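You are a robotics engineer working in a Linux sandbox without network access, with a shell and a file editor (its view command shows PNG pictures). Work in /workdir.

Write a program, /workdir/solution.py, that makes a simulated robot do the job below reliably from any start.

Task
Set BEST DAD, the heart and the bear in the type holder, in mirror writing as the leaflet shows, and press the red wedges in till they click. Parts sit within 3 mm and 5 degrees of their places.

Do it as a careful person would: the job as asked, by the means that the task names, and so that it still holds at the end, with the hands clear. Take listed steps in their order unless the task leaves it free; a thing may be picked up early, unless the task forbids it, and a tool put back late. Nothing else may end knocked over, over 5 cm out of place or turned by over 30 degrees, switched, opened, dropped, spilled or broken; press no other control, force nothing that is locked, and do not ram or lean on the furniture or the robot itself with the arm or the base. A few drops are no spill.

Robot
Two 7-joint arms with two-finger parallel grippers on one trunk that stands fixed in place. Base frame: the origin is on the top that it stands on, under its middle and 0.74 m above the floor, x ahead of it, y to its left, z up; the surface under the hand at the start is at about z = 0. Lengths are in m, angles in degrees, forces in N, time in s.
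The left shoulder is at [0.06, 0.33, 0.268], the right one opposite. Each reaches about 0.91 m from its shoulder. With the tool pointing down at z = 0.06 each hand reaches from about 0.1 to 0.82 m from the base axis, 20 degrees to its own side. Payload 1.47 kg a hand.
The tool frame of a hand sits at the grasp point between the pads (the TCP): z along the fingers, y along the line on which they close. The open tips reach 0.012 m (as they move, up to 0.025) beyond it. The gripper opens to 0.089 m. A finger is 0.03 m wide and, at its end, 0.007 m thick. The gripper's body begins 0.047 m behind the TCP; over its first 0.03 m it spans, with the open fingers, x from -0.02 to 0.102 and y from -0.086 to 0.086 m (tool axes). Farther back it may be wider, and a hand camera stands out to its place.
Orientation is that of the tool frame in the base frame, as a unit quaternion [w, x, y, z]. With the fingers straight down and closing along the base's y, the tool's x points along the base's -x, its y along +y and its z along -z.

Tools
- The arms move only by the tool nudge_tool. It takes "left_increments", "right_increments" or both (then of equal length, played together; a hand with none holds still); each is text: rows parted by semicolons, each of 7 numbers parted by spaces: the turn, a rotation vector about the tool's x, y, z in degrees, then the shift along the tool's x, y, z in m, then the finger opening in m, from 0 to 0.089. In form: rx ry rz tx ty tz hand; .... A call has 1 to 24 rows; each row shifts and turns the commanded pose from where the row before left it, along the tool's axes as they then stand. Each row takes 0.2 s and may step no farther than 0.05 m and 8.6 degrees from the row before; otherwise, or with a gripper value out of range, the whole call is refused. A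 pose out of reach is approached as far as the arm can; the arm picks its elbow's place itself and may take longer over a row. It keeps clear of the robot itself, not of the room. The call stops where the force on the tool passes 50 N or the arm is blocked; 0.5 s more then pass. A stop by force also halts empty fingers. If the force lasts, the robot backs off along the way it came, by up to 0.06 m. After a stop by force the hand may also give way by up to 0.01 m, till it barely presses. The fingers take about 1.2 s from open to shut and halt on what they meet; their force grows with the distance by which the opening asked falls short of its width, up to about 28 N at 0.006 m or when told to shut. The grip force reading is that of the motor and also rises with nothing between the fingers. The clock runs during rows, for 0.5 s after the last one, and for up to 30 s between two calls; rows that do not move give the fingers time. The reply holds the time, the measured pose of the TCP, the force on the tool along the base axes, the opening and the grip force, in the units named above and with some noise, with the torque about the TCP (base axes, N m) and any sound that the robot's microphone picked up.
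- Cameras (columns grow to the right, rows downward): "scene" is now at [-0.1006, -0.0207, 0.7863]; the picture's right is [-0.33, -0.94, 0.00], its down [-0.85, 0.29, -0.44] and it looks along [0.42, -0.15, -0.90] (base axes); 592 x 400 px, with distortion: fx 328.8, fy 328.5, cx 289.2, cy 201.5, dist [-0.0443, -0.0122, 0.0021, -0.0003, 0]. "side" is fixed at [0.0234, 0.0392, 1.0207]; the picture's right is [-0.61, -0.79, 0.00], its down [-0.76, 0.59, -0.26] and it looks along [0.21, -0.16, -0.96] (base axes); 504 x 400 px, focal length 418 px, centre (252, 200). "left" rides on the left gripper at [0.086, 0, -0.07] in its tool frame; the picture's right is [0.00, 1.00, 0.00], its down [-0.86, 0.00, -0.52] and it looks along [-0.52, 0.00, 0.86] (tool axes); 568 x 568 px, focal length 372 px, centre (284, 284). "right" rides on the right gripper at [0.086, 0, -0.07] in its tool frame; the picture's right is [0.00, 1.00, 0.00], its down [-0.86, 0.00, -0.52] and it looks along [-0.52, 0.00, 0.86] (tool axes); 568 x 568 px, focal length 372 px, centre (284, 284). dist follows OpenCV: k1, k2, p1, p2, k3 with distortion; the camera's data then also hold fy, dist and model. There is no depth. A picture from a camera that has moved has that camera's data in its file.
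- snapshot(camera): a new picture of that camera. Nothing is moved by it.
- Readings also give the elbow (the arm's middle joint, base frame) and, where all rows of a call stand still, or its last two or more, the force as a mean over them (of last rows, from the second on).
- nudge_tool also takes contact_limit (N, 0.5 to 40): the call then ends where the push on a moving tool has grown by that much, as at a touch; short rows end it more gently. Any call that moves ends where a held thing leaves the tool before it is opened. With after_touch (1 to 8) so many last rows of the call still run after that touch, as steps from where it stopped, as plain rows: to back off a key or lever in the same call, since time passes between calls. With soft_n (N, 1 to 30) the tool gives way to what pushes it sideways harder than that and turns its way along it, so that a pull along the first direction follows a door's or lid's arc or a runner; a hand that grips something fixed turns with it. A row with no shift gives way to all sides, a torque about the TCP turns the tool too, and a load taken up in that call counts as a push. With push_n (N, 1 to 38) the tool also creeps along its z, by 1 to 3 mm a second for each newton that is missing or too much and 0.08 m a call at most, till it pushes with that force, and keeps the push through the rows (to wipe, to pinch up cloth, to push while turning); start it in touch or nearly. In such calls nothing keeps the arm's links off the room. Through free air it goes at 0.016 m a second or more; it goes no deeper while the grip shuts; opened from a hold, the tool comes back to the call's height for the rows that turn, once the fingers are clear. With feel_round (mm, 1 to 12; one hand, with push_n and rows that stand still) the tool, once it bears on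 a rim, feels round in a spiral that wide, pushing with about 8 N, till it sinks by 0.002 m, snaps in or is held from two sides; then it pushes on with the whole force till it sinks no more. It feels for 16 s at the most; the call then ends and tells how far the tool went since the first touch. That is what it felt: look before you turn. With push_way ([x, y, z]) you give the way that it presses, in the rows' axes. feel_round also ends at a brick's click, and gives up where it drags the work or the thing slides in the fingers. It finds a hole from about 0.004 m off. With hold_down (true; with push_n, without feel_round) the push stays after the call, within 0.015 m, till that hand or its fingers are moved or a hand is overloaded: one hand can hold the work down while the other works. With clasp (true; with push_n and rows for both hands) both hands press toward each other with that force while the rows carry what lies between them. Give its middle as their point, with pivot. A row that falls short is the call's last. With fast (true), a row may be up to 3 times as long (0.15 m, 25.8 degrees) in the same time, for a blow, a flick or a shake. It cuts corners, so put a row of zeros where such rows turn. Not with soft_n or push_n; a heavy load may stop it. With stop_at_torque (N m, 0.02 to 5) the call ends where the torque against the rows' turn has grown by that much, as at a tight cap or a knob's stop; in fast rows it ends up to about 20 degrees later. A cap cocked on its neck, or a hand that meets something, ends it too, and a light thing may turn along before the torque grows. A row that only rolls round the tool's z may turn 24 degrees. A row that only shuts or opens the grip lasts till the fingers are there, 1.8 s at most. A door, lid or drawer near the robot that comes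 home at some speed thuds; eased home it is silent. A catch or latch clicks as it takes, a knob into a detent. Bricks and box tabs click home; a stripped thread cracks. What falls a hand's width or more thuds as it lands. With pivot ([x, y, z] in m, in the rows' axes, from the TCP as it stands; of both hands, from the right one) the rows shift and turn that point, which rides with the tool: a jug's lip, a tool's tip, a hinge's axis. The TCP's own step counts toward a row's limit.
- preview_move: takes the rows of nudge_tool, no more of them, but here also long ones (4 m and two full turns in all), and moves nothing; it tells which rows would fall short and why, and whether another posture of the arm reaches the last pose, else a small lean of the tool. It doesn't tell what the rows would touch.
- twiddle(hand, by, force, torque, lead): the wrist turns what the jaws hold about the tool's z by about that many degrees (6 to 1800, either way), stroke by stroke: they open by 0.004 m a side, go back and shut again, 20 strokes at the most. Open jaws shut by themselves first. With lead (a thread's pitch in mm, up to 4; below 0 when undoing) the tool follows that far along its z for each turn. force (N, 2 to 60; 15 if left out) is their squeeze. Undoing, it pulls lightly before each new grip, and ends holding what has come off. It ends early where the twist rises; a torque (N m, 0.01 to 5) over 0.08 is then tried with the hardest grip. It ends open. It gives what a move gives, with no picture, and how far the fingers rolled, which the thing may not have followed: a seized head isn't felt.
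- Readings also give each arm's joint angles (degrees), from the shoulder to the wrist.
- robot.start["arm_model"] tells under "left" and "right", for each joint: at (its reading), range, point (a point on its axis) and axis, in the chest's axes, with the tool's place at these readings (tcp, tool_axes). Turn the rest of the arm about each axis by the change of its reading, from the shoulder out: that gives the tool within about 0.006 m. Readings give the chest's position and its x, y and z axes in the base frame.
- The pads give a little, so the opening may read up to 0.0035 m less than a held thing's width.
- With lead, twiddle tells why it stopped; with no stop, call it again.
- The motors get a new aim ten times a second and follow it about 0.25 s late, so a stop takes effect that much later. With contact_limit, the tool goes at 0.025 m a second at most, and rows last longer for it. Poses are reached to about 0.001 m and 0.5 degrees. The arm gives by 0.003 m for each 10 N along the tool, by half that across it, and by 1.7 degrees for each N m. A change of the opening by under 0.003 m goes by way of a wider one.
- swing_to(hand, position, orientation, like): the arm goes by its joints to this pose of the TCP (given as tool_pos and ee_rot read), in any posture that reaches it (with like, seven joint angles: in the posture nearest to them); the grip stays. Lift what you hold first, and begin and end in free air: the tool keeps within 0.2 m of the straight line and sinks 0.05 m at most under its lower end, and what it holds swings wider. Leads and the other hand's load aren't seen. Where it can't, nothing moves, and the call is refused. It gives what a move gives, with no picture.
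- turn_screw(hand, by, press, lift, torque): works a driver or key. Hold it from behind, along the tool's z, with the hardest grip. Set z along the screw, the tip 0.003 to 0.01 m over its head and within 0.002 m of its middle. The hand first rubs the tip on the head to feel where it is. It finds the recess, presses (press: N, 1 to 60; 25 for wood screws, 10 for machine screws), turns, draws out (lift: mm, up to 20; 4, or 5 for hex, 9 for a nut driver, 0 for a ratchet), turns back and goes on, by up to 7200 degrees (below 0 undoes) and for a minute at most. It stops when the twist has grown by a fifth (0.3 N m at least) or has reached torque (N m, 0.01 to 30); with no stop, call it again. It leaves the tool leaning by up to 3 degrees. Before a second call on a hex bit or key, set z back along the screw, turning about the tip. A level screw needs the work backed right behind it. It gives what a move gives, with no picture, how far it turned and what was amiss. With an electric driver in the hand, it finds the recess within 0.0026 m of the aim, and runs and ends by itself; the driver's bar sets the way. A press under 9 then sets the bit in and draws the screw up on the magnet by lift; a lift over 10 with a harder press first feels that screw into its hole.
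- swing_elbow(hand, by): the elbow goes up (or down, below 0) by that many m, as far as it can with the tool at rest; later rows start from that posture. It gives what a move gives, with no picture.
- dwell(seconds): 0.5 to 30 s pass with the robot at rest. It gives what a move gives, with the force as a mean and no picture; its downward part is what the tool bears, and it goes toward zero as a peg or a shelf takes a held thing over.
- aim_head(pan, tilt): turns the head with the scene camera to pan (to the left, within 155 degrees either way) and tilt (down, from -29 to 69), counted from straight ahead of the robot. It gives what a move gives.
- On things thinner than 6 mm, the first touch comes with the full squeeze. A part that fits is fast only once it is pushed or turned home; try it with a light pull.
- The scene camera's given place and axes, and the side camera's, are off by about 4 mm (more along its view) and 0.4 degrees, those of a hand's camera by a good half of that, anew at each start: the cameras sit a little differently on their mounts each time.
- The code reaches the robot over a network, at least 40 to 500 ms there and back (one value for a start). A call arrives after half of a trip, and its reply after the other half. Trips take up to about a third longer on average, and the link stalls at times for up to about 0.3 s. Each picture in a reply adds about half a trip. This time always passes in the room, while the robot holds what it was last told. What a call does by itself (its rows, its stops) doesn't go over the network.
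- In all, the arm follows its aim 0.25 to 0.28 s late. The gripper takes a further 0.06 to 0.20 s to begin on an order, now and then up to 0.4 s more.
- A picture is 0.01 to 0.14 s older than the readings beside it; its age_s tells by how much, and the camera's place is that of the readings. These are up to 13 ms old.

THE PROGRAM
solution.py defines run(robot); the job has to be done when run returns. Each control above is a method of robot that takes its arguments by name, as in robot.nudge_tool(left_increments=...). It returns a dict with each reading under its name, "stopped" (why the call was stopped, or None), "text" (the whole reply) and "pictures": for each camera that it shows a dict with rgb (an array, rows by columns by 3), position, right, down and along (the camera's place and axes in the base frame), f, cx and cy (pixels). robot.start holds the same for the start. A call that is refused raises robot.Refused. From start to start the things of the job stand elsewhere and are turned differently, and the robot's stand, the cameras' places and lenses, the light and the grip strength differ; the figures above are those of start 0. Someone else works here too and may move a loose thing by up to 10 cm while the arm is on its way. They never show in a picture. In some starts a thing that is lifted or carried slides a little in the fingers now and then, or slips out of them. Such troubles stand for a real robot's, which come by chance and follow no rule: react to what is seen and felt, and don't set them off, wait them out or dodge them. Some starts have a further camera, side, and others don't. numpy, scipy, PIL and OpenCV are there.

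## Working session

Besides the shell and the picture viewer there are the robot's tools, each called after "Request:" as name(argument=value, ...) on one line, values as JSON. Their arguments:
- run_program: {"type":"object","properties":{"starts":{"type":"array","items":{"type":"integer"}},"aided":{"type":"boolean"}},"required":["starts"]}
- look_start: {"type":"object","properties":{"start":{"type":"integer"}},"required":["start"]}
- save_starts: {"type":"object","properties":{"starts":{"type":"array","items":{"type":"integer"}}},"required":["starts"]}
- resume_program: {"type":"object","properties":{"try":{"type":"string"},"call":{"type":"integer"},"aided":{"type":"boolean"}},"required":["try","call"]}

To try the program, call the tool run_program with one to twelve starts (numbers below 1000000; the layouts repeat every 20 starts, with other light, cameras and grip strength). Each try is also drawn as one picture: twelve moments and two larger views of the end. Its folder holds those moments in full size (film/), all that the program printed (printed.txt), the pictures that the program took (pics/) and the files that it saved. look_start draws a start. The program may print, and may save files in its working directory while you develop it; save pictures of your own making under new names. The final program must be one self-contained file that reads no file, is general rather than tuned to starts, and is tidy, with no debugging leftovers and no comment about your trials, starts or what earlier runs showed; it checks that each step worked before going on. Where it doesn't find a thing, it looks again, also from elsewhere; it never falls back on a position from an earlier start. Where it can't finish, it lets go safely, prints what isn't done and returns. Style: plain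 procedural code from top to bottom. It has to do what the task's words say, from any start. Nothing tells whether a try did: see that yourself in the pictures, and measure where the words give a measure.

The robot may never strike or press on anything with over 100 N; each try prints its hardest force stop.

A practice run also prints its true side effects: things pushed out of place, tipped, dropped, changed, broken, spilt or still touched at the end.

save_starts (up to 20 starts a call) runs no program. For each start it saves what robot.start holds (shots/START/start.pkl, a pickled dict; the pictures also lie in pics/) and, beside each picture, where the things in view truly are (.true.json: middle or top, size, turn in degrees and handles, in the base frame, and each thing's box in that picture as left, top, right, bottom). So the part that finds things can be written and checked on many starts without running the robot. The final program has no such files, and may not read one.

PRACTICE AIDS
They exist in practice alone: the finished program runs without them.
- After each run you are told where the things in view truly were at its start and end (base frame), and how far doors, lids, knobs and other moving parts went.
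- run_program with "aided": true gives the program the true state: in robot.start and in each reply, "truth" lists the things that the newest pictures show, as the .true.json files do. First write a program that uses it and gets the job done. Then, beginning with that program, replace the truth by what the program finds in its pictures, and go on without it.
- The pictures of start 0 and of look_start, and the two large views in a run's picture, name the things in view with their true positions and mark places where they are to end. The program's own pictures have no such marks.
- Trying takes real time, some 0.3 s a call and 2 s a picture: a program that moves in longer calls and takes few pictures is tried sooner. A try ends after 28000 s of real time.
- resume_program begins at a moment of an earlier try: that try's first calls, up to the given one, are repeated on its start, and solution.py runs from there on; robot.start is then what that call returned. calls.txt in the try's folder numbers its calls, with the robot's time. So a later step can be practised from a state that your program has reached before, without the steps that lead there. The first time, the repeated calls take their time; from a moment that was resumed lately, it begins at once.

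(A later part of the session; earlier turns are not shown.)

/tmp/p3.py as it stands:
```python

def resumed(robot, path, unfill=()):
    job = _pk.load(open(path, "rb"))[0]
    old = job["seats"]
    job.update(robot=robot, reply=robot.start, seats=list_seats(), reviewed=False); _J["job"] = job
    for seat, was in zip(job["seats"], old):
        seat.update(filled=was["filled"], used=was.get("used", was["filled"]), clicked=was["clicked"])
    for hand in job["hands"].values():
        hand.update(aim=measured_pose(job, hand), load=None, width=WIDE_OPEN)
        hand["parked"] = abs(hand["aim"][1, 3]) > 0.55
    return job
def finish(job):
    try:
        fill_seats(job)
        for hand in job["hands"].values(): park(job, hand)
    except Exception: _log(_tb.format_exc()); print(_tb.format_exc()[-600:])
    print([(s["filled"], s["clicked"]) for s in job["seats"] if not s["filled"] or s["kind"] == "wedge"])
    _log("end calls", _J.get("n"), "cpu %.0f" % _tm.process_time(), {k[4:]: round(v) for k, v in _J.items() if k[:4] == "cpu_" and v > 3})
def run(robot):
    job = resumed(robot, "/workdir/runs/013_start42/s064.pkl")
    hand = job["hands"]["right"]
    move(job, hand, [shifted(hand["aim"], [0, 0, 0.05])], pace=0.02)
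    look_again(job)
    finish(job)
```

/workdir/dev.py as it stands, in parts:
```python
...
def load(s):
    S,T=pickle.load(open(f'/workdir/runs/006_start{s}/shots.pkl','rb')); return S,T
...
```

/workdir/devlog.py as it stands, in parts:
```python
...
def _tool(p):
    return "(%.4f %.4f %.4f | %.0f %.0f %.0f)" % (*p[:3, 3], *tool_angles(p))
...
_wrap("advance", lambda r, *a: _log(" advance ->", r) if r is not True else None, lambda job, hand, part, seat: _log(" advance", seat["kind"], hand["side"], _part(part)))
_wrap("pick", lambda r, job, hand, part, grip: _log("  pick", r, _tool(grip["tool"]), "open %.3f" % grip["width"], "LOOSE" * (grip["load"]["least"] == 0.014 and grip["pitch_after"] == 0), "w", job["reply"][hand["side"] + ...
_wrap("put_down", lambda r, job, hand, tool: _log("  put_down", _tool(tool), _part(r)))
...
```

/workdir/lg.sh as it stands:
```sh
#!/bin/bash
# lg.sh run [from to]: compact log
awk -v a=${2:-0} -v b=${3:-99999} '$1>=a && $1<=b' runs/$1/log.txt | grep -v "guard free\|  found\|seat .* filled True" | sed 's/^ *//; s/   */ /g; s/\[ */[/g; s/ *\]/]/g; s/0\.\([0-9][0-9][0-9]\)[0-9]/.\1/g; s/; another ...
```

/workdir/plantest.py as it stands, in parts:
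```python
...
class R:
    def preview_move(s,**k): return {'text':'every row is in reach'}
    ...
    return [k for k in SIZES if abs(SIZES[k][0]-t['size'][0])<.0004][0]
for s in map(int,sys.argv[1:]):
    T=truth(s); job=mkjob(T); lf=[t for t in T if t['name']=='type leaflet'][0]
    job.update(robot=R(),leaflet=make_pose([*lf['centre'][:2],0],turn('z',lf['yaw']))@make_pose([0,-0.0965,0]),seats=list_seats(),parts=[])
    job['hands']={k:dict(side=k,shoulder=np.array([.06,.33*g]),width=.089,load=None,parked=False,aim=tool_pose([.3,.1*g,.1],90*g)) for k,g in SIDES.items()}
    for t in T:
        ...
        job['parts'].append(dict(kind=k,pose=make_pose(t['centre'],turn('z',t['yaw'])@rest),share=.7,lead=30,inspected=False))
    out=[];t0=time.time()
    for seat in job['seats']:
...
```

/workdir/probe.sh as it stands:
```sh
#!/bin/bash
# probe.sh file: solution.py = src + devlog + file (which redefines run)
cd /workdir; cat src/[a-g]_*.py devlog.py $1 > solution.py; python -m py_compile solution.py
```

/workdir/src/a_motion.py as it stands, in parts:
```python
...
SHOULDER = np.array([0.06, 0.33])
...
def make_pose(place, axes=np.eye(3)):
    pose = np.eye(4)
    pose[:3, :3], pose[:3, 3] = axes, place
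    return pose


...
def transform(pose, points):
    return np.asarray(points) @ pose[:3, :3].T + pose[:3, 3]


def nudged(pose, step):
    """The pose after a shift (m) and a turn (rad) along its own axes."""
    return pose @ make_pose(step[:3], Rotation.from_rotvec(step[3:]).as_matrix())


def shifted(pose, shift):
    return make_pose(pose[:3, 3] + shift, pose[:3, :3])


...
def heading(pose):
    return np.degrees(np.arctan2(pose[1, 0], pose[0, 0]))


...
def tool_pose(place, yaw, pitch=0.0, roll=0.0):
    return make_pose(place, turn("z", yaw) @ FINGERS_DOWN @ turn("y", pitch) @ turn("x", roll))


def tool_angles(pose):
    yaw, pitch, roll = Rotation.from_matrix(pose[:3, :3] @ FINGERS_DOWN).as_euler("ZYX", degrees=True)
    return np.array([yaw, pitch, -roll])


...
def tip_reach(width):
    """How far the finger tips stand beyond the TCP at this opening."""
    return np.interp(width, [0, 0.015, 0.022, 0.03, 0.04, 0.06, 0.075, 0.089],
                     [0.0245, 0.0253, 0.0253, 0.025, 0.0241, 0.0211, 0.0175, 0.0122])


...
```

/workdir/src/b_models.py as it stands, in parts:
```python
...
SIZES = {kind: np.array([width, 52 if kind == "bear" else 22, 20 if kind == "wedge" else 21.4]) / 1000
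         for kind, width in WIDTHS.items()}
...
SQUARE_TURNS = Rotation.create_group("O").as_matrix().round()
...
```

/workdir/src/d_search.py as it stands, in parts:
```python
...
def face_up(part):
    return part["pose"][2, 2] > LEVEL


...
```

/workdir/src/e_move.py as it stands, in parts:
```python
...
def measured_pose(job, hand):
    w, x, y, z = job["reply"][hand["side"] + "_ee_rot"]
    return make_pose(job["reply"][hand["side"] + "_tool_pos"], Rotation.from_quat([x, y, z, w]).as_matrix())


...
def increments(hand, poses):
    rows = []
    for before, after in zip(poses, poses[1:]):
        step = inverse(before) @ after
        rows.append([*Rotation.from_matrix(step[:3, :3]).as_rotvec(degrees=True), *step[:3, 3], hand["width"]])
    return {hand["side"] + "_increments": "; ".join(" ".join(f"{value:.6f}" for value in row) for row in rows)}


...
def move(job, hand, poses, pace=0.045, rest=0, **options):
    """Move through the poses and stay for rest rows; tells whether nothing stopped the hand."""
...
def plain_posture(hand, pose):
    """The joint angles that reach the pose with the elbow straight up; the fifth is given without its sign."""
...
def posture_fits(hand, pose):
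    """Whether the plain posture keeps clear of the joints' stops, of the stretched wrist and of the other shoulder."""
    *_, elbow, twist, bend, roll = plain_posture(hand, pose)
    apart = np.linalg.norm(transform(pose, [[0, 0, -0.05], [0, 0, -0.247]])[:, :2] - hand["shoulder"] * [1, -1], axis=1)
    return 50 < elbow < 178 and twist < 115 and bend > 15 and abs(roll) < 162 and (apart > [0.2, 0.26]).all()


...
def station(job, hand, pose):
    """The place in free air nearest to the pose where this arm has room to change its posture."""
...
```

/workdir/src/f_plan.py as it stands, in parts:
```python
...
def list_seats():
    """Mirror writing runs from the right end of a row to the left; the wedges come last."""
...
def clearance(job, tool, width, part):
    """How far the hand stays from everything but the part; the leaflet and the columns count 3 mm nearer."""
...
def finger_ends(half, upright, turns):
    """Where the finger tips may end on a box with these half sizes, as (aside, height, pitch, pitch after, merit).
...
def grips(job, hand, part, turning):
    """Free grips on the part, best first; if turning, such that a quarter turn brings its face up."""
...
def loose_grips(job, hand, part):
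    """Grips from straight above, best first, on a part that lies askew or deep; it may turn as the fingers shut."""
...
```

```bash
cd /workdir && sed -i 's/"LOOSE" \* (grip/"LOOSE" * bool(grip/' devlog.py && ./probe.sh /tmp/p3.py && ./lg.sh 018_start42 | head -30 | cut -c1-150; cat > /tmp/t10.py <<'E'
src=open('/workdir/plantest.py').read()
exec(src[:src.index("    out=[];t0")].replace("for s in map(int,sys.argv[1:]):","def mk(s):")+"    return job\n")
from collections import Counter
def why(job,hand,part):
    c=Counter()
    for axes in sorted(SQUARE_TURNS, key=lambda axes: -part["pose"][2, :3] @ axes[:, 2])[:4]:
        half = SIZES[part["kind"]] @ np.abs(axes) / 2
        for aside, height, pitch, pa, merit in finger_ends(half, face_up(part), None):
            if pitch==0 and (aside or height>0.004): continue
            tips = part["pose"] @ make_pose([0, 0, 0], axes) @ tool_pose([aside, 0, height], 0, pitch)
            tool = nudged(tips, [0, 0, -tip_reach(2 * half[1]), 0, 0, 0])
            cl=clearance(job,tool,2*half[1]+0.007,part)
            apart = np.linalg.norm(transform(tool, [[0, 0, -0.05], [0, 0, -0.247]])[:, :2] - hand["shoulder"] * [1, -1], axis=1)
            q=plain_posture(hand,tool)
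            if cl>-0.012 and apart.min()>0.15: print('   ',hand['side'],np.round(tool_angles(tool)[:2]),'cl %.1f'%(cl*1000),np.round(q[3:]),apart,posture_fits(hand,tool))
if __name__=='__main__':
  for s,at in ((4,(.04,-.18)),(10,(.22,.36)),(12,(.06,-.06)),(12,(.19,-.28))):
    job=mk(s); part=min(job['parts'],key=lambda p:np.linalg.norm(p['pose'][:2,3]-at))
    job['parts']=[part]
    print(s,part['kind'],part['pose'][:3,3],heading(part['pose']))
    for h in job['hands'].values(): why(job,h,part); print('  grips',len(grips(job,h,part,False)),'loose',len(list(loose_grips(job,h,part))))
E
python /tmp/t10.py
```

```text
1160.4 # look_again
1181.0 sits B True pic 4 [0.8 -0.1 0.2][-0. 0.1 0.2] 0.48
1181.0 sits S True pic 4 [-1.2 0.4 0.1][0. -0. 0.5] 0.52
1181.0 sits T False pic 4 [-0.4 0.1 0.][-0. 0. -1.3] 0.34
1181.0 sits D True pic 4 [0.8 -0.2 0.1][0. 0. -0.2] 0.51
1181.0 sits heart False pic 4 [0.1 0.5 -0.1][0. 0. -0.5] 0.20
1181.0 review 4 BES.DAD..... [.319 -.100]
1224.3 askew pic 10 3 [0.308 -0.024 0.02] None
1224.3 askew pic 10 3 [0.338 -0.048 0.02] None
1224.3 askew pic 10 3 [0.293 -0.113 0.02] heart +y42 (.298 -.114 .029) yaw -91.2 sc 66 sh 0.64 lead 7
1224.3 clear_away left bear -z0 (.319 -.077 .036) yaw -30.9 sc 143 sh 0.73 lead 130
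1262.5 read pic 11 1 bear +z0 (.318 -.077 .035) yaw -30.3 sc 93 sh 0.63 lead 34
1273.3 settle True [0.9 0.2] -> 0.8 calls 3
1280.2 Traceback (most recent call last):
1280.2 end calls 36 cpu 51 {'fit_pose': 4, 'read_part': 30, 'read_askew': 16, 'find_parts': 47, 'look_again': 48}
4 D [ 0.04 -0.18  0.01] 102.0
    left [-78.   0.] cl 13.6 [ 120.    0.   36. -166.] [0.15 0.15] False
    left [102.   0.] cl -6.8 [120.   0.  36.  14.] [0.15 0.15] False
    left [-168.    0.] cl 13.4 [120.   0.  36. 104.] [0.15 0.15] False
    left [-168.   28.] cl 13.4 [109.  31.  57. 134.] [0.15 0.18] False
    left [-168.  -28.] cl 13.4 [121.  45.  42.  60.] [0.16 0.2 ] False
    left [-168.   42.] cl 3.4 [ 98.  38.  71. 142.] [0.16 0.23] False
    left [-168.   58.] cl 3.4 [ 86.  44.  87. 146.] [0.16 0.26] False
    left [12.  0.] cl 13.4 [120.   0.  36. -76.] [0.15 0.15] False
    left [12. 28.] cl 13.4 [ 121.   45.   42. -120.] [0.16 0.2 ] False
    left [ 12. -28.] cl 13.4 [109.  31.  57. -46.] [0.15 0.18] False
    left [12. 42.] cl 3.4 [ 118.   57.   53. -137.] [0.17 0.25] False
    left [12. 58.] cl 3.4 [ 113.   65.   67. -147.] [0.17 0.29] False
  grips 0 loose 0
    right [-78.   0.] cl 13.6 [192.   0.  46.  -6.] [0.51 0.51] False
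    right [102.   0.] cl -6.8 [192.   0.  46. 174.] [0.51 0.51] False
    right [-168.    0.] cl 13.4 [192.   0.  46.  84.] [0.51 0.51] False
    right [-168.   28.] cl 13.4 [184.  34.  51. 140.] [0.51 0.55] False
    right [-168.  -28.] cl 13.4 [180.  30.  51.  33.] [0.5  0.49] False
    right [-168.   42.] cl 3.4 [173.  38.  55. 163.] [0.52 0.58] False
    right [-168.   58.] cl 3.4 [162.  37.  65. 173.] [0.53 0.6 ] False
    right [12.  0.] cl 13.4 [192.   0.  46. -96.] [0.51 0.51] False
    right [12. 28.] cl 13.4 [ 180.   30.   51. -147.] [0.5  0.49] False
    right [ 12. -28.] cl 13.4 [184.  34.  51. -40.] [0.51 0.55] False
    right [12. 42.] cl 3.4 [ 168.   33.   57. -165.] [0.5 0.5] False
    right [12. 58.] cl 3.4 [ 157.   32.   67. -173.] [0.49 0.5 ] False
  grips 0 loose 0
10 wedge [0.22 0.36 0.01] 103.0
    left [13.  0.] cl 0.2 [ 191.    0.   40. -179.] [0.71 0.71] False
    left [13.  0.] cl 0.5 [ 191.    0.   42. -179.] [0.71 0.71] False
    left [13. 28.] cl 0.2 [ 166.    0.   54. -180.] [0.72 0.77] False
    left [13. 42.] cl 0.0 [ 151.    0.   65. -180.] [0.74 0.81] False
    left [13. 58.] cl -0.8 [ 137.    0.   78. -180.] [0.74 0.84] False
    left [-167.    0.] cl 0.2 [191.   0.  40.   1.] [0.71 0.71] False
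    left [-167.    0.] cl 3.7 [191.   0.  42.   1.] [0.71 0.71] False
    left [-167.  -28.] cl 0.2 [166.   0.  54.   0.] [0.72 0.77] True
    left [103.  -0.] cl 0.3 [191.   0.  40. -89.] [0.71 0.71] False
    left [103.  -0.] cl 3.8 [191.   0.  42. -89.] [0.71 0.71] False
    left [103.  28.] cl 6.6 [ 182.   35.   48. -144.] [0.73 0.82] False
    left [103. -28.] cl 9.2 [181.  34.  48. -35.] [0.69 0.61] False
    left [103.  42.] cl 3.2 [ 170.   37.   56. -164.] [0.76 0.88] False
    left [103.  58.] cl 3.1 [ 159.   36.   66. -173.] [0.77 0.93] False
    left [-77.   0.] cl 0.3 [191.   0.  40.  91.] [0.71 0.71] False
    left [-77.   0.] cl 3.8 [191.   0.  42.  91.] [0.71 0.71] False
    left [-77.  28.] cl 9.2 [181.  34.  48. 145.] [0.69 0.61] False
    left [-77. -28.] cl 6.6 [182.  35.  48.  36.] [0.73 0.82] False
    left [-77.  42.] cl -3.5 [169.  36.  56. 164.] [0.66 0.55] False
    left [-77.  58.] cl -1.8 [158.  35.  67. 173.] [0.65 0.51] False
  grips 0 loose 0
    right [13.  0.] cl 0.2 [  47.    0.   68. -116.] [0.16 0.16] False
    right [13.  0.] cl 0.5 [  47.    0.   68. -116.] [0.16 0.16] False
    right [13. 28.] cl 0.2 [  23.   23.   94. -125.] [0.18 0.28] False
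    right [13. 42.] cl 0.0 [  23.   33.  103. -129.] [0.21 0.35] False
    right [13. 58.] cl -0.8 [  23.   43.  112. -130.] [0.23 0.39] False
    right [-167.    0.] cl 0.2 [47.  0. 68. 64.] [0.16 0.16] False
    right [-167.    0.] cl 3.7 [47.  0. 68. 64.] [0.16 0.16] False
    right [-167.  -28.] cl 0.2 [23. 23. 94. 55.] [0.18 0.28] False
    right [103.  -0.] cl 0.3 [ 47.   0.  68. 154.] [0.16 0.16] False
    right [103.  -0.] cl 3.8 [ 47.   0.  68. 154.] [0.16 0.16] False
    right [103.  28.] cl 6.6 [ 23.  11. 105. 158.] [0.16 0.2 ] False
    right [103. -28.] cl 9.2 [ 88.  33.  23. 125.] [0.16 0.2 ] False
    right [103.  42.] cl 3.2 [ 23.  15. 116. 158.] [0.17 0.24] False
    right [103.  58.] cl 3.1 [ 23.  20. 129. 157.] [0.17 0.28] False
    right [-77.   0.] cl 0.3 [ 47.   0.  68. -26.] [0.16 0.16] False
    right [-77.   0.] cl 3.8 [ 47.   0.  68. -26.] [0.16 0.16] False
    right [-77.  28.] cl 9.2 [ 88.  33.  23. -55.] [0.16 0.2 ] False
    right [-77. -28.] cl 6.6 [ 23.  11. 105. -22.] [0.16 0.2 ] False
    right [-77.  42.] cl -3.5 [ 91.  75.  18. -95.] [0.17 0.25] False
    right [-77.  58.] cl -1.8 [  97.  120.   30. -141.] [0.18 0.29] False
  grips 0 loose 0
12 B [ 0.06 -0.06  0.01] -46.99999999999999
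    left [133.   0.] cl -8.1 [146.   0.  28.  43.] [0.27 0.27] True
    left [133. -28.] cl 2.0 [125.  18.  60.  23.] [0.26 0.2 ] False
    left [-47.  28.] cl -9.5 [ 125.   18.   60. -157.] [0.26 0.2 ] False
    left [-47.  42.] cl 3.5 [ 108.   20.   77. -161.] [0.24 0.19] False
    left [-47.  58.] cl 3.4 [  92.   23.   96. -163.] [0.23 0.19] False
    left [43. 58.] cl -10.2 [ 153.   97.   55. -165.] [0.32 0.46] False
  grips 0 loose 27
    right [133.   0.] cl -8.1 [169.   0.  24. 137.] [0.39 0.39] True
    right [133. -28.] cl 2.0 [173.  81.  19.  58.] [0.4  0.48] True
    right [-47.  28.] cl -9.5 [ 173.   81.   19. -122.] [0.4  0.48] True
    right [-47.  42.] cl 3.5 [ 175.   93.   38. -154.] [0.43 0.54] True
    right [-47.  58.] cl 3.4 [ 172.   89.   58. -174.] [0.44 0.58] False
    right [43. 58.] cl -10.2 [ 122.   22.   83. -168.] [0.35 0.28] False
  grips 2 loose 18
12 wedge [ 0.19 -0.28  0.02] 9.0
    left [-171.  -28.] cl 13.2 [79. 31. 63. 62.] [0.16 0.25] False
    left [ 9. 28.] cl 3.4 [  79.   31.   63. -118.] [0.16 0.25] False
    left [ 9. 42.] cl 3.2 [  70.   41.   75. -127.] [0.19 0.32] False
    left [99. 42.] cl 3.1 [103.  88.   4. -92.] [0.16 0.25] False
    left [99. 58.] cl 3.1 [ 118.  173.   28. -176.] [0.16 0.29] False
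  grips 0 loose 0
    right [-171.    0.] cl 13.3 [196.   0.  66.  10.] [0.63 0.63] False
    right [-171.  -28.] cl 13.2 [171.   3.  59.   4.] [0.63 0.64] True
    right [ 9. 28.] cl 3.4 [ 171.    3.   59. -176.] [0.63 0.64] False
    right [ 9. 42.] cl 3.2 [ 155.    4.   65. -178.] [0.63 0.66] False
    right [99.  0.] cl 13.1 [196.   0.  66. 100.] [0.63 0.63] False
    right [99. 28.] cl 9.0 [182.  25.  57. 148.] [0.61 0.51] False
    right [ 99. -28.] cl 12.6 [189.  29.  61.  46.] [0.65 0.74] False
    right [99. 42.] cl 3.1 [169.  28.  60. 166.] [0.57 0.44] False
    right [99. 58.] cl 3.1 [158.  27.  69. 173.] [0.56 0.4 ] False
    right [-81.   0.] cl 13.1 [196.   0.  66. -80.] [0.63 0.63] False
    right [-81.  28.] cl 12.6 [ 189.   29.   61. -134.] [0.65 0.74] False
    right [-81. -28.] cl 13.1 [182.  25.  57. -32.] [0.61 0.51] False
    right [-81.  42.] cl 3.1 [ 177.   35.   59. -162.] [0.68 0.81] True
    right [-81.  58.] cl 3.1 [ 166.   34.   66. -173.] [0.69 0.86] False
  grips 3 loose 0
```

Request:
resume_program(try="013_start42", call=785)

```text
start 42: the program ran to its end; ended at 2591 s after 789 calls; force stops 0; side effects: none; picture: runs/019_start42/film.png
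truly, at the start (base frame, m): wood type letter middle [0.424, 0.017, 0.02], turned -70.0 degrees; wood type letter middle [0.35, 0.089, 0.02], turned 50.0 degrees; wood type letter middle [0.405, -0.111, 0.02], turned 14.0 degrees; wood type letter middle [0.223, 0.164, 0.009], turned -46.0 degrees; wood type letter middle [0.216, -0.043, 0.02], turned 149.0 degrees; wood type letter middle [0.178, -0.255, 0.011], turned -64.0 degrees; wood type letter middle [0.154, -0.134, 0.011], turned 42.0 degrees; heart block middle [0.245, -0.374, 0.011], turned 141.0 degrees; bear block middle [0.378, -0.281, 0.02], turned -133.0 degrees; locking wedge middle [0.178, 0.054, 0.01], turned 157.0 degrees; locking wedge middle [0.377, -0.371, 0.01], turned -104.0 degrees; locking wedge middle [0.22, 0.019, 0.019], turned 115.0 degrees; type holder middle [0.32, -0.1, 0.017], turned -90.0 degrees; setting board middle [0.32, -0.1, 0.008], turned -90.0 degrees; type leaflet middle [0.584, -0.048, 0.133], turned -85.0 degrees
truly, at the end (base frame, m): wood type letter middle [0.341, -0.177, 0.025], turned -90.0 degrees; wood type letter middle [0.34, -0.16, 0.025], turned -90.0 degrees; wood type letter middle [0.341, -0.144, 0.025], turned -90.0 degrees; wood type letter middle [0.341, -0.128, 0.025], turned -90.0 degrees; wood type letter middle [0.299, -0.136, 0.025], turned -90.0 degrees; wood type letter middle [0.298, -0.156, 0.025], turned -90.0 degrees; wood type letter middle [0.299, -0.176, 0.025], turned -90.0 degrees; heart block middle [0.299, -0.116, 0.025], turned -90.0 degrees; bear block middle [0.319, -0.056, 0.025], turned -90.0 degrees; locking wedge middle [0.341, -0.109, 0.024], turned -90.0 degrees; locking wedge middle [0.32, -0.026, 0.024], turned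 90.0 degrees; locking wedge middle [0.299, -0.096, 0.024], turned 90.0 degrees; blue t-shirt middle [0.417, -0.629, 0.032], its own corners (two of the hem, then the upper outer ends) [[0.496, -0.625, 0.001], [0.424, -0.633, 0.001], [0.368, -0.531, 0.001], [0.472, -0.706, 0.001]], the middle of its top edge [0.333, -0.607, 0.005], 21% lying open; guest towel middle [0.447, 0.449, 0.023], its own corners [[0.572, 0.478, 0.001], [0.459, 0.49, 0.004], [0.301, 0.506, 0.003], [0.434, 0.406, 0.017]], 18% lying open
truly, parts that move: light switch rocker turns from -7 (shut) to 7 (open) degrees: 7 at the start, 7 to 7 on the way, 7 at the end
[(True, True), (True, True), (True, True)]
```

```bash
cd /workdir && ./lg.sh 019_start42 1280 | grep -v "settle\|swing\|guard\|sits . True\| read pic" | cut -c1-140 | head -90
```

```text
1288.1 put_down (.320 .080 .046 | 60 0 -0) bear +z0 (.319 .075 .019) yaw -30.3 sc 0 sh 0.00 lead 0
1288.1 clear -> False
1288.1 # look_again
1304.5 sits T False pic 15 [-0.7 -0.4 0.][-0. 0. -3.1] 0.25
1304.5 sits heart False pic 15 [-0.6 0.6 0.][0. 0. 0.] 0.17
1304.5 review 4 BES.DAD..... [.319 -.100]
1348.9 askew pic 21 3 [0.338 -0.115 0.02] T +z1 (.340 -.115 .024) yaw -91.7 sc 118 sh 0.52 lead 30
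1348.9 askew pic 21 3 [0.293 -0.091 0.02] B -z45 (.297 -.110 .026) yaw -37.3 sc 22 sh 0.35 lead 6
1348.9 askew pic 21 3 [0.288 -0.109 0.02] heart +y44 (.298 -.114 .028) yaw -89.9 sc 90 sh 0.63 lead 15
1348.9 clear_away right heart +y44 (.298 -.114 .028) yaw -89.9 sc 90 sh 0.63 lead 15
1399.7 askew pic 23 2 [0.305 -0.124 0.022] heart +y36 (.301 -.115 .029) yaw -89.9 sc 56 sh 0.69 lead 3
1419.3 askew pic 24 3 [0.301 -0.115 0.03] heart -z36 (.299 -.114 .028) yaw 89.6 sc 64 sh 0.60 lead 2
1445.8 askew pic 25 4 [0.299 -0.115 0.029] heart +y42 (.299 -.114 .029) yaw -90.8 sc 124 sh 0.64 lead 52
1492.4 pick True (.292 -.102 .052 | 120 0 -0) open 0.043 LOOSE w .024 in hand [14. 0.8 23.]
1503.4 put_down (.157 -.020 .038 | 120 0 -0) heart +y42 (.163 -.032 .021) yaw -90.8 sc 0 sh 0.00 lead 0
1503.4 clear -> False
1503.4 # look_again
1532.2 sits T False pic 29 [-0.5 -0.1 0.][0. 0. -1.6] 0.35
1532.2 sits D False pic 29 [0.2 -0.1 0.1][0. -0. -0.3] 0.31
1532.2 review 4 BES.DA...... [.319 -.100]
1568.5 clear_away left T +z0 (.340 -.116 .025) yaw -92.4 sc 153 sh 0.67 lead 36
1609.8 pick True (.341 -.107 .052 | 89 -0 -0) open 0.034 w .022 in hand [9. -0. 27.6]
1624.7 put_down (.163 -.090 .038 | 89 0 -0) T +z0 (.163 -.101 .010) yaw -91.4 sc 0 sh 0.00 lead 0
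1624.7 clear -> False
1624.7 # look_again
1641.0 sits S False pic 40 [-1.7 0.4 -0.1][-0. -0. 0.1] 0.62
1641.0 sits D False pic 40 [-0.1 -0.1 -0.1][-0. 0. 0.9] 0.26
1641.0 review 4 BE..DA...... [.319 -.100]
1684.9 clear_away right D +z0 (.298 -.131 .023) yaw -91.7 sc 119 sh 0.57 lead 64
1738.5 pick True (.299 -.119 .052 | -90 0 0) open 0.034 w 0.022 in hand [-12. 0. 27.6]
1752.8 put_down (.382 -.264 .047 | -90 0 -0) D +z0 (.382 -.276 .019) yaw -90.1 sc 0 sh 0.00 lead 0
1752.8 clear -> False
1752.8 # look_again
1773.6 sits T False pic 51 [-0.9 -0.4 0.][-0. 0. 0.2] 0.23
1773.6 sits D False pic 51 [0.5 0.9 -0.][0.1 0. 1.4] 0.21
1773.6 review 4 BES.DA...... [.319 -.100]
1817.0 advance T left T +z0 (.163 -.099 .011) yaw -90.9 sc 140 sh 0.66 lead 43
1863.3 pick True (.163 -.088 .038 | 89 0 0) open 0.034 w .022 in hand [13. 0. 27.6]
1866.1 hold True pic 59 [-0.3 -0.3 -0.][-0. 0. -0.1] free [-0.6 -0.3 -0.4][-0.4 0.1 -0.1] holder [0.2 -0.3] -90.03 sh [0.57 0.58 0.75]
1879.3 lowered True height 0.7
1888.1 advance D right D +z0 (.380 -.276 .020) yaw -88.5 sc 128 sh 0.53 lead 37
1923.0 pick True (.382 -.268 .047 | -90 0 -0) open 0.034 w .022 in hand [-8. 0. 27.6]
1925.8 hold True pic 62 [0.4 0.5 0.][-0. 0. 0.1] free [-2.2 0.5 3.][0.2 -0.8 0.] holder [0.7 0.3] -90.61 sh [0.65 0.7 0.84]
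1940.9 lowered True height 0.6
1949.8 advance heart left A +y0 (.163 -.033 .010) yaw -66.2 sc 92 sh 0.63 lead 3
2007.0 pick True (.164 -.034 .037 | 25 0 -0) open 0.032 w 0.02 in hand [-0. -0. 27.3]
2015.0 !! stopped in row 9 (left hand): the held thing left the tool; the commanded pose is now the measured one
2017.9 put_down (.163 -.055 .038 | 145 0 -0) heart +y0 (.163 -.055 .031) yaw 55.0 sc 0 sh 0.00 lead 0
2017.9 advance heart left heart +y0 (.163 -.055 .031) yaw 55.0 sc 0 sh 0.00 lead 0
2050.9 pick True (.178 -.066 .031 | 145 -30 -0) open 0.032 w .020 in hand [-4.8 -0. 27.5]
2073.5 put_down (.175 -.125 .028 | 55 60 0) heart +z0 (.163 -.144 .010) yaw -35.0 sc 0 sh 0.00 lead 0
2073.5 advance heart left heart +z0 (.163 -.144 .010) yaw -35.0 sc 0 sh 0.00 lead 0
2098.2 pick True (.162 -.143 .042 | 55 28 0) open 0.032 w .019 in hand [-16.1 -0. 27.3]
2111.7 put_down (.162 -.100 .042 | 25 28 0) heart +z0 (.164 -.100 .010) yaw -64.7 sc 0 sh 0.00 lead 0
2111.7 advance heart left heart +z0 (.164 -.100 .010) yaw -64.7 sc 0 sh 0.00 lead 0
2132.3 pick True (.162 -.101 .042 | 25 28 0) open 0.032 w .020 in hand [-16.1 0. 27.3]
2143.3 put_down (.162 -.100 .042 | 25 28 -0) heart +z0 (.163 -.099 .011) yaw -65.1 sc 0 sh 0.00 lead 0
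2143.3 advance heart left heart +z0 (.163 -.099 .011) yaw -65.1 sc 0 sh 0.00 lead 0
2174.5 pick True (.173 -.095 .038 | 25 -0 -0) open 0.032 w .020 in hand [10.5 0. 27.6]
2185.1 put_down (.172 -.094 .038 | 25 0 -0) heart +z0 (.162 -.099 .010) yaw -64.9 sc 0 sh 0.00 lead 0
2185.1 advance heart left heart +z0 (.162 -.099 .010) yaw -64.9 sc 0 sh 0.00 lead 0
2204.9 pick True (.157 -.088 .038 | 116 -0 -0) open 0.034 w .021 in hand [11.5 -0. 27.6]
2207.6 hold True pic 76 [-0.3 -0.4 -0.][0. -0. 0.1] free [-1.3 -0.4 -1.6][0.2 -1. 0.2] holder [-0.5 0.8] -90.12 sh [0.61 0.64 0.81]
2224.6 lowered True height 0.1
2233.2 advance bear left bear +z0 (.321 .077 .019) yaw -30.7 sc 170 sh 0.56 lead 28
2249.7 pick True (.319 .075 .044 | 150 -0 0) open 0.064 w .051 in hand [0. -0. 24.6]
2253.4 hold True pic 79 [0.1 -0.4 -0.][0. -0. -0.] free [-0.1 -0.4 -0.6][0.1 -1.2 0.] holder [-0. -0.] -90.18 sh [0.55 0.58 0.8]
2268.5 lowered True height 0.2
2292.9 review 4 BESTDADhb... [.319 -.100]
2292.9 advance wedge left wedge +z0 (.220 .020 .018) yaw 116.5 sc 128 sh 0.55 lead 21
2326.7 pick False (.216 .026 .046 | 115 -0 0) open 0.034 w .034 in hand [8.5 0. 28.3]
2326.7 advance -> False
2326.7 # look_again
2343.0 review 4 BESTDADhb... [.319 -.100]
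2387.5 advance wedge right wedge +z0 (.176 .055 .008) yaw 155.7 sc 104 sh 0.47 lead 46
2427.4 pick True (.186 .050 .038 | -24 -0 -0) open 0.034 w .022 in hand [8.5 0. 28.3]
2437.7 hold True pic 98 [1.1 -0.4 -0.][-0. -0. -0.2] free [-0.7 -0.6 -3.4][0. 0.9 -0.3] holder [-0.4 0.2] -90.59 sh [0.57 0.72 0.87]
2452.2 ! nudge_tool right heard pop | stopped | w .022 F [0.6, -0.6, -0.5] 
2454.4 hold True pic 99 [0. -0.2 -0.][-0. -0. -0.1] free [-1.8 -0.2 -3.5][0.1 0.8 -0.1] holder [-0. -0.1] -90.63 sh [0.61 0.73 0.87]
2472.5 lowered True height 2.8
2475.2 advance wedge right wedge +z0 (.318 .033 .018) yaw 119.0 sc 90 sh 0.45 lead 28
2501.4 pick True (.316 .034 .051 | -61 28 -0) open 0.034 w .022 in hand [-16.4 0. 27.9]
2504.2 hold True pic 101 [1.5 0.1 -0.][-0. -0. -0.] free [1.7 0.7 -0.2][-0.3 -1.1 0.] holder [0.1 -0.8] -90.50 sh [0.58 0.66 0.87]
2515.8 lowered True height 0.1
2518.5 advance wedge right wedge -x0 (.374 -.372 .009) yaw 57.0 sc 52 sh 0.44 lead 2
2548.4 pick True (.375 -.379 .039 | -105 -0 -0) open 0.034 w .022 in hand [8.5 0. 28.3]
2555.9 hold True pic 104 [0.3 -0.5 -0.][-0. 0. -0.1] free [-1. -0.6 -1.5][0.3 0.4 -0.2] holder [-1.1 -0.2] -90.56 sh [0.63 0.66 0.83]
2574.4 lowered True height 1.3
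2590.8 end calls 488 cpu 273 {'fit_pose': 28, 'match_score': 4, 'review_seats': 3, 'read_part': 175, 'read_askew': 66, 'find_parts': 189, 'l
```

```bash
cd /workdir && ./lg.sh 019_start42 2387 2475 | cut -c1-150; grep -n "^1315.4\|^1322.4" runs/013_start48/log.txt | cut -c1-500 | head -3; python - <<'E'
import pickle
s=pickle.load(open('/workdir/shots/0/start.pkl','rb'))
print([j['range'] for j in s['arm_model']['right']['joints']] if 'joints' in s['arm_model']['right'] else s['arm_model']['right'])
j,side,p,r=pickle.load(open('/workdir/runs/013_start48/s072.pkl','rb'))
print(r['right_joint angles'],r['right_elbow'],r['left_joint angles'],r['left_elbow'])
E
cat /tmp/t8.py | head -50
```

```text
2387.5 advance wedge right wedge +z0 (.176 .055 .008) yaw 155.7 sc 104 sh 0.47 lead 46
2412.9 read pic 97 1 wedge +z0 (.178 .053 .009) yaw 156.2 sc 70 sh 0.63 lead 18
2427.4 pick True (.186 .050 .038 | -24 -0 -0) open 0.034 w .022 in hand [8.5 0. 28.3]
2437.7 hold True pic 98 [1.1 -0.4 -0.][-0. -0. -0.2] free [-0.7 -0.6 -3.4][0. 0.9 -0.3] holder [-0.4 0.2] -90.59 sh [0.57 0.72 0.87]
2447.9 settle True [1.2 0.3] -> 0.7 calls 3
2450.6 ! nudge_tool right heard snap | guard w .022 F [-0.4, 1.5, -1.0] 
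2450.6 guard STOP off [0.1 -0. 6.] F [-0.4, 1.5, -1.0] w .022 
2452.2 ! nudge_tool right heard pop | stopped | w .022 F [0.6, -0.6, -0.5] 
2454.4 hold True pic 99 [0. -0.2 -0.][-0. -0. -0.1] free [-1.8 -0.2 -3.5][0.1 0.8 -0.1] holder [-0. -0.1] -90.63 sh [0.61 0.73 0.87]
2461.9 settle True [1. 0.3] -> 1.0 calls 3
2469.8 settle True [0.8 0.3] -> 0.8 calls 3
2472.5 ! nudge_tool right heard snap | guard w .022 F [0.6, 2.1, -1.3] 
2472.5 guard STOP off [-0.2 -0.1 5.8] F [0.6, 2.1, -1.3] w .022 
2472.5 lowered True height 2.8
336:1315.4    ! nudge_tool right heard None | stopped  | w 0.0889 F [0.1, -0.7, 0.0] time: 1315.4 / left_tool_pos: [0.2898, 0.5606, 0.2899] / left_ee_rot: [-0.001, 0.866, -0.501, 0.0] / left_force: [-0.8, -0.2, 0.2] / left_torque: [-0.03, 0.02, 0.0] / left_width: 0.0886 / left_grip_force: 0.1 / left_joint angles: [-45.3, -30.2, 0.1, 134.8, 0.1, 75.3, -105.3
342:1322.4    ! nudge_tool right heard None | stopped  | w 0.0889 F [-0.4, 0.4, 1.0] time: 1322.4 / left_tool_pos: [0.2898, 0.5606, 0.2899] / left_ee_rot: [-0.002, 0.866, -0.501, 0.001] / left_force: [0.2, -0.1, 0.4] / left_torque: [0.0, 0.02, 0.02] / left_width: 0.0886 / left_grip_force: 0.0 / left_joint angles: [-45.3, -30.2, 0.1, 134.8, 0.1, 75.3, -105.3
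{'at': [70.19, -50.11, -39.78, 129.99, -29.53, 92.27, -139.2], 'range': [[-175.0, 175.0], [-116.0, 118.0], [-175.0, 175.0], [-3.0, 181.0], [-175.0, 175.0], [-95.0, 178.0], [-175.0, 175.0]], 'point': [[0.06, -0.33, 0.0], [0.06, -0.33, 0.0], [-0.0162, -0.5415, 0.1879], [0.0242, -0.5286, 0.2189], [0.3061, -0.3354, 0.2999], [0.3061, -0.3354, 0.2999], [0.3637, -0.2859, 0.2029]], 'axis': [[0.0, 0.0, 1.0], [-0.9408, 0.3389, 0.0], [-0.26, -0.7219, 0.6413], [-0.5841, 0.6464, 0.4909], [0.7562, 0.6531, 0.0397], [-0.6536, 0.7569, -0.0018], [0.0013, -0.0013, -1.0]], 'slides': [False, False, False, False, False, False, False], 'tcp': [0.3639, -0.2861, 0.0531], 'tool_axes': [[-1.0, -0.0002, -0.0013], [-0.0002, 1.0, -0.0013], [0.0013, -0.0013, -1.0]]}
[75.7, 28.2, -2.1, 109.2, 10.4, 28.6, 156.0] [0.1083, -0.1521, 0.5027] [-45.3, -30.2, 0.1, 134.8, 0.1, 75.3, -105.3] [-0.0139, 0.2543, 0.5461]
src=open('/tmp/t5.py').read(); exec(src[:src.index("if __name__")])
rng=np.random.default_rng(int(sys.argv[1])); N=int(sys.argv[2])
J=[scene(s) for s in range(20)]
def solve(job,part,seat):
    txt=''
    for step in range(5):
        done=None
        for hi,hand in enumerate(hands_for(job,part)):
            if face_up(part):
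                for _,g in zip(range(8),setting_grips(job,hand,part,seat)):
                    if feasible(job,hand,g,entry_pose(job,seat,g['load'])): done='set'; break
            if not done:
                central = abs(transform(inverse(job["board"]), part["pose"][:3, 3])[0]) < 0.3
                plan=not face_up(part) and central and plan_shift(job,hand,part,True); done='turn'
                if not plan: plan=plan_shift(job,hand,part,False,seat); done='shift'
                if plan: part['pose']=plan[1]@plan[0]['load']['pose']
                else: done=None
            if done: break
        txt+='/'+str(done)
        if done in('set',None): break
    return txt
for zone in sys.argv[3:]:
    bad=[];n=0
    while n<N:
        job=J[rng.integers(20)]; job['seats']=list_seats(); k=rng.integers(12); seat=job['seats'][k]
        for q in job['seats'][:k]: q['filled']=True
        a=rng.uniform(-np.pi/2,np.pi/2); u=np.array([np.cos(a),np.sin(a)]); ex=.018*(seat['kind']=='bear')
        if zone=='pole': c=u*(rng.uniform(.078,.12)+ex)
        if zone=='col': c=np.array([.06,.33*rng.choice([-1,1])])+u*(rng.uniform(.095,.14)+ex)
        if zone=='leaf': c=transform(job['leaflet'],[rng.uniform(-.24,.24),-rng.uniform(.019,.04)-ex,0])[:2]
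        if zone=='holder':
            h=rng.uniform([-.15,-.1],[.15,.1]); d=max(abs(h[0])-.093,abs(h[1])-.042)-ex
            if not .02<d<.035: continue
            c=transform(job['holder'],[*h,0])[:2]
        if zone=='any': c=transform(job['holder'],[rng.uniform(-.35,.35),rng.uniform(-.25,.2),0])[:2]
        l=transform(inverse(job['board']),[*c,0]); bey=(np.abs(l[:2])-BOARD_SIZE[:2]/2).max()
        if abs(l[0])>.36 or c[0]<.04 or -.003<bey<.016+ex or room_clearance(job,np.array([[*c,0.005]]))<.012+ex: continue
        if max(abs(l[0])-.093,abs(l[1])-.042)<.02+ex or np.hypot(*c)<.078 or np.hypot(c[0]-.06,abs(c[1])-.33)<.095: continue
        rest=RESTS[rng.integers(1,6)] if rng.random()<.3 and seat['kind']!='bear' else np.eye(3)
        part=dict(kind=seat['kind'],pose=make_pose([*c,(.009 if bey<0 else 0)+half_height(seat['kind'],rest)],turn('z',rng.uniform(0,360))@rest),share=.7,lead=30,inspected=False)
        job['parts']=[part]; d='%s %s %s %.0f'%(part['kind'],restname(part['pose']),np.round(c*1000),heading(part['pose']))+(' leaf %.0f %.0f'%(transform(inverse(job['leaflet']),[*c,0])[1]*1000,bey*1000) if zone=='leaf' else ''); n+=1
        t=solve(job,part,seat)
        if not t.endswith('set'): bad.append(d+t)
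    print(zone,len(bad),'of',n,bad[:8])
```

View /workdir/runs/013_start48/film/11.png

```text
The path /workdir/runs/013_start48/film/11.png does not exist. Please provide a valid path.
```

```bash
cd /workdir && ls runs/013_start48/film | head -20; sed -n '336,337p' runs/013_start48/log.txt | cut -c480-900; grep -n " 129[4-9]\.\| 13[0-2][0-9]\." runs/013_start48/calls.txt | grep -v preview | head -12;  sed -n '330,336p' runs/013_start48/log.txt | cut -c1-170
```

```text
00_0s.png
01_38s.png
02_93s.png
03_153s.png
04_219s.png
05_305s.png
06_467s.png
07_657s.png
08_813s.png
09_953s.png
10_1176s.png
11_1335s.png


975:975 1294.6 s nudge_tool
976:976 1294.8 s snapshot
988:988 1315.4 s nudge_tool
989:989 1319.1 s swing_to
990:990 1320.3 s dwell
997:997 1322.4 s nudge_tool
998:998 1323.4 s swing_to
999:999 1324.5 s dwell
1012:1012 1327.9 s nudge_tool
1013:1013 1328.8 s swing_to
1294.6      unreachable right (0.2218 0.2722 0.0470 | -93 0 0) row 3: the arm would meet the other arm; short by 0.018 m and 0.0 degrees; another posture of the arm reach
1294.6      unreachable right (0.2218 0.2722 0.0470 | -93 0 0) row 3: the arm would meet the other arm; short by 0.001 m and 5.0 degrees; another posture of the arm reach
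1294.6  advance -> None
1294.6  advance wedge left wedge +z0 (0.2218 0.2722 0.0187) yaw 87.4 sc 71 sh 0.67 lead 20
1294.6      no travel right (0.2214 0.2548 0.0829 | 90 -15 -0) (0.2900 -0.5600 0.2900 | 5 0 -0)
1294.6 # unwind
1315.4    ! nudge_tool right heard None | stopped  | w 0.0889 F [0.1, -0.7, 0.0] time: 1315.4 / left_tool_pos: [0.2898, 0.5606, 0.2899] / left_ee_rot: [-0.001, 0.866, -0.
```

View /workdir/runs/013_start48/film/11_1335s.png

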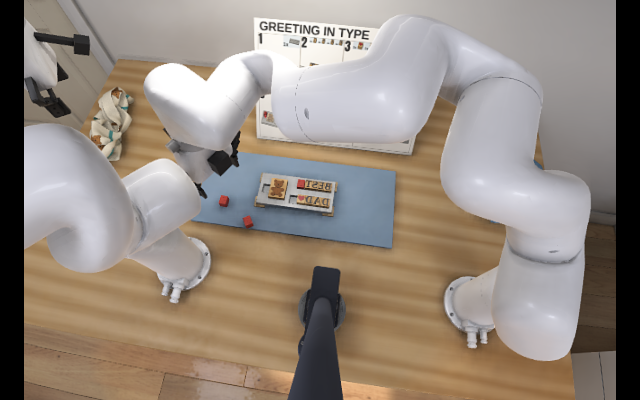

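```bash
cd /workdir && cat > /tmp/p4.py <<'E'
def run(robot):
    job = {"robot": robot, "reply": robot.start, "clicks": 0, "surveys": 0, "leaflet": None, "parts": [], "seats": list_seats(), "hands": {}}
    hand = {"side": "right", "shoulder": SHOULDER * [1, -1], "mount": np.zeros(6), "width": 0.089, "load": None, "parked": False}
    hand["aim"] = a = measured_pose(job, hand)
    print(_tool(a), robot.start["right_joint angles"])
    for d in ([0,0,0.04],[0,0,0.078],[0,-0.05,0],[0.03,-0.17,0],[0.03,-0.17,0.08],[0.06,0,0]):
        print(d, robot.preview_move(**increments(hand, [a, shifted(a, d)]))["text"][:200])
    place = station(job, hand, a); print(place)
    move(job, hand, [shifted(a, [0, 0, 0.078])], rest=1); r = job["reply"]
    print(_tool(measured_pose(job, hand)), r["right_joint angles"], r["time"], r["stopped"], [l[:300] for l in r["text"].split("\n") if "reach" in l])
    move(job, hand, [make_pose(place, hand["aim"][:3, :3])], rest=1); r = job["reply"]
    print(_tool(measured_pose(job, hand)), r["right_joint angles"], r["time"], r["stopped"], [l[:300] for l in r["text"].split("\n") if "reach" in l])
E
./probe.sh /tmp/p4.py
```

```text
(no output)
```

Request:
resume_program(try="013_start48", call=975)

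```text
start 48: the program ran to its end; ended at 1298 s after 8 calls; force stops 0; side effects: none; picture: runs/020_start48/film.png
truly, at the start (base frame, m): wood type letter middle [0.4, 0.244, 0.011], turned 96.0 degrees; wood type letter middle [0.328, 0.271, 0.02], turned -159.0 degrees; wood type letter middle [0.399, 0.163, 0.008], turned -174.0 degrees; wood type letter middle [0.32, -0.091, 0.02], turned -171.0 degrees; wood type letter middle [0.232, 0.323, 0.02], turned -124.0 degrees; wood type letter middle [0.119, 0.179, 0.011], turned 124.0 degrees; wood type letter middle [0.364, 0.011, 0.02], turned 88.0 degrees; heart block middle [0.11, 0.027, 0.011], turned -25.0 degrees; bear block middle [0.172, 0.079, 0.02], turned -134.0 degrees; locking wedge middle [0.222, 0.272, 0.019], turned -92.0 degrees; locking wedge middle [0.177, 0.201, 0.019], turned -59.0 degrees; locking wedge middle [0.19, 0.153, 0.019], turned 41.0 degrees; type leaflet middle [0.525, 0.027, 0.133], turned -89.0 degrees; guest towel middle [0.397, 0.649, 0.023], its own corners [[0.522, 0.678, 0.001], [0.409, 0.69, 0.004], [0.251, 0.706, 0.003], [0.384, 0.606, 0.017]], 18% lying open; type holder middle [0.27, 0.1, 0.017], turned -90.0 degrees; setting board middle [0.27, 0.1, 0.008], turned -90.0 degrees
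truly, at the end (base frame, m): wood type letter middle [0.29, 0.023, 0.025], turned -90.0 degrees; wood type letter middle [0.29, 0.04, 0.025], turned -90.0 degrees; wood type letter middle [0.291, 0.056, 0.025], turned -90.0 degrees; wood type letter middle [0.291, 0.072, 0.025], turned -90.0 degrees; wood type letter middle [0.248, 0.064, 0.025], turned -90.0 degrees; wood type letter middle [0.248, 0.044, 0.025], turned -90.0 degrees; wood type letter middle [0.248, 0.024, 0.025], turned -90.0 degrees; heart block middle [0.248, 0.084, 0.025], turned -90.0 degrees; bear block middle [0.269, 0.145, 0.025], turned -90.0 degrees; locking wedge middle [0.222, 0.272, 0.019], turned -92.0 degrees; locking wedge middle [0.177, 0.201, 0.019], turned -59.0 degrees; locking wedge middle [0.291, 0.091, 0.024], turned -91.0 degrees; type holder middle [0.27, 0.099, 0.017], turned -90.0 degrees; setting board middle [0.27, 0.1, 0.008], turned -90.0 degrees; guest towel middle [0.397, 0.649, 0.023], its own corners [[0.522, 0.678, 0.001], [0.409, 0.69, 0.004], [0.251, 0.706, 0.003], [0.384, 0.606, 0.017]], 18% lying open; type leaflet middle [0.525, 0.027, 0.133], turned -89.0 degrees
(0.2236 0.2558 0.0816 | 89 -15 -0) [75.7, 28.2, -2.1, 109.2, 10.4, 28.6, 156.0]
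[0, 0, 0.04] every row is in reach
[0, 0, 0.078] right hand would fall short: row 1 (row 1: the arm would meet the other arm; short by 0.011 m and 0.0 degrees; no clear posture reaches the last pose from here; it does with the tool turned by [11.0, 
[0, -0.05, 0] every row is in reach
[0.03, -0.17, 0] every row is in reach
[0.03, -0.17, 0.08] every row is in reach
[0.06, 0, 0] every row is in reach
[0.33 0.16 0.29]
(0.2223 0.2567 0.1484 | 89 -15 -0) [76.6, 21.8, -3.3, 106.6, 8.7, 37.4, 158.0] 1297.0 None ['right hand out of reach, approached as far as the arm can: row 4 (row 4: the arm would meet the other arm; short by 0.011 m and 0.0 degrees)']
(0.2257 0.2534 0.1529 | 89 -15 -0) [76.2, 21.0, -3.4, 107.0, 8.7, 37.9, 157.5] 1298.0 None ['right hand out of reach, approached as far as the arm can: row 1 (row 1: the arm would meet the other arm; short by 0.007 m and 0.0 degrees)']
```

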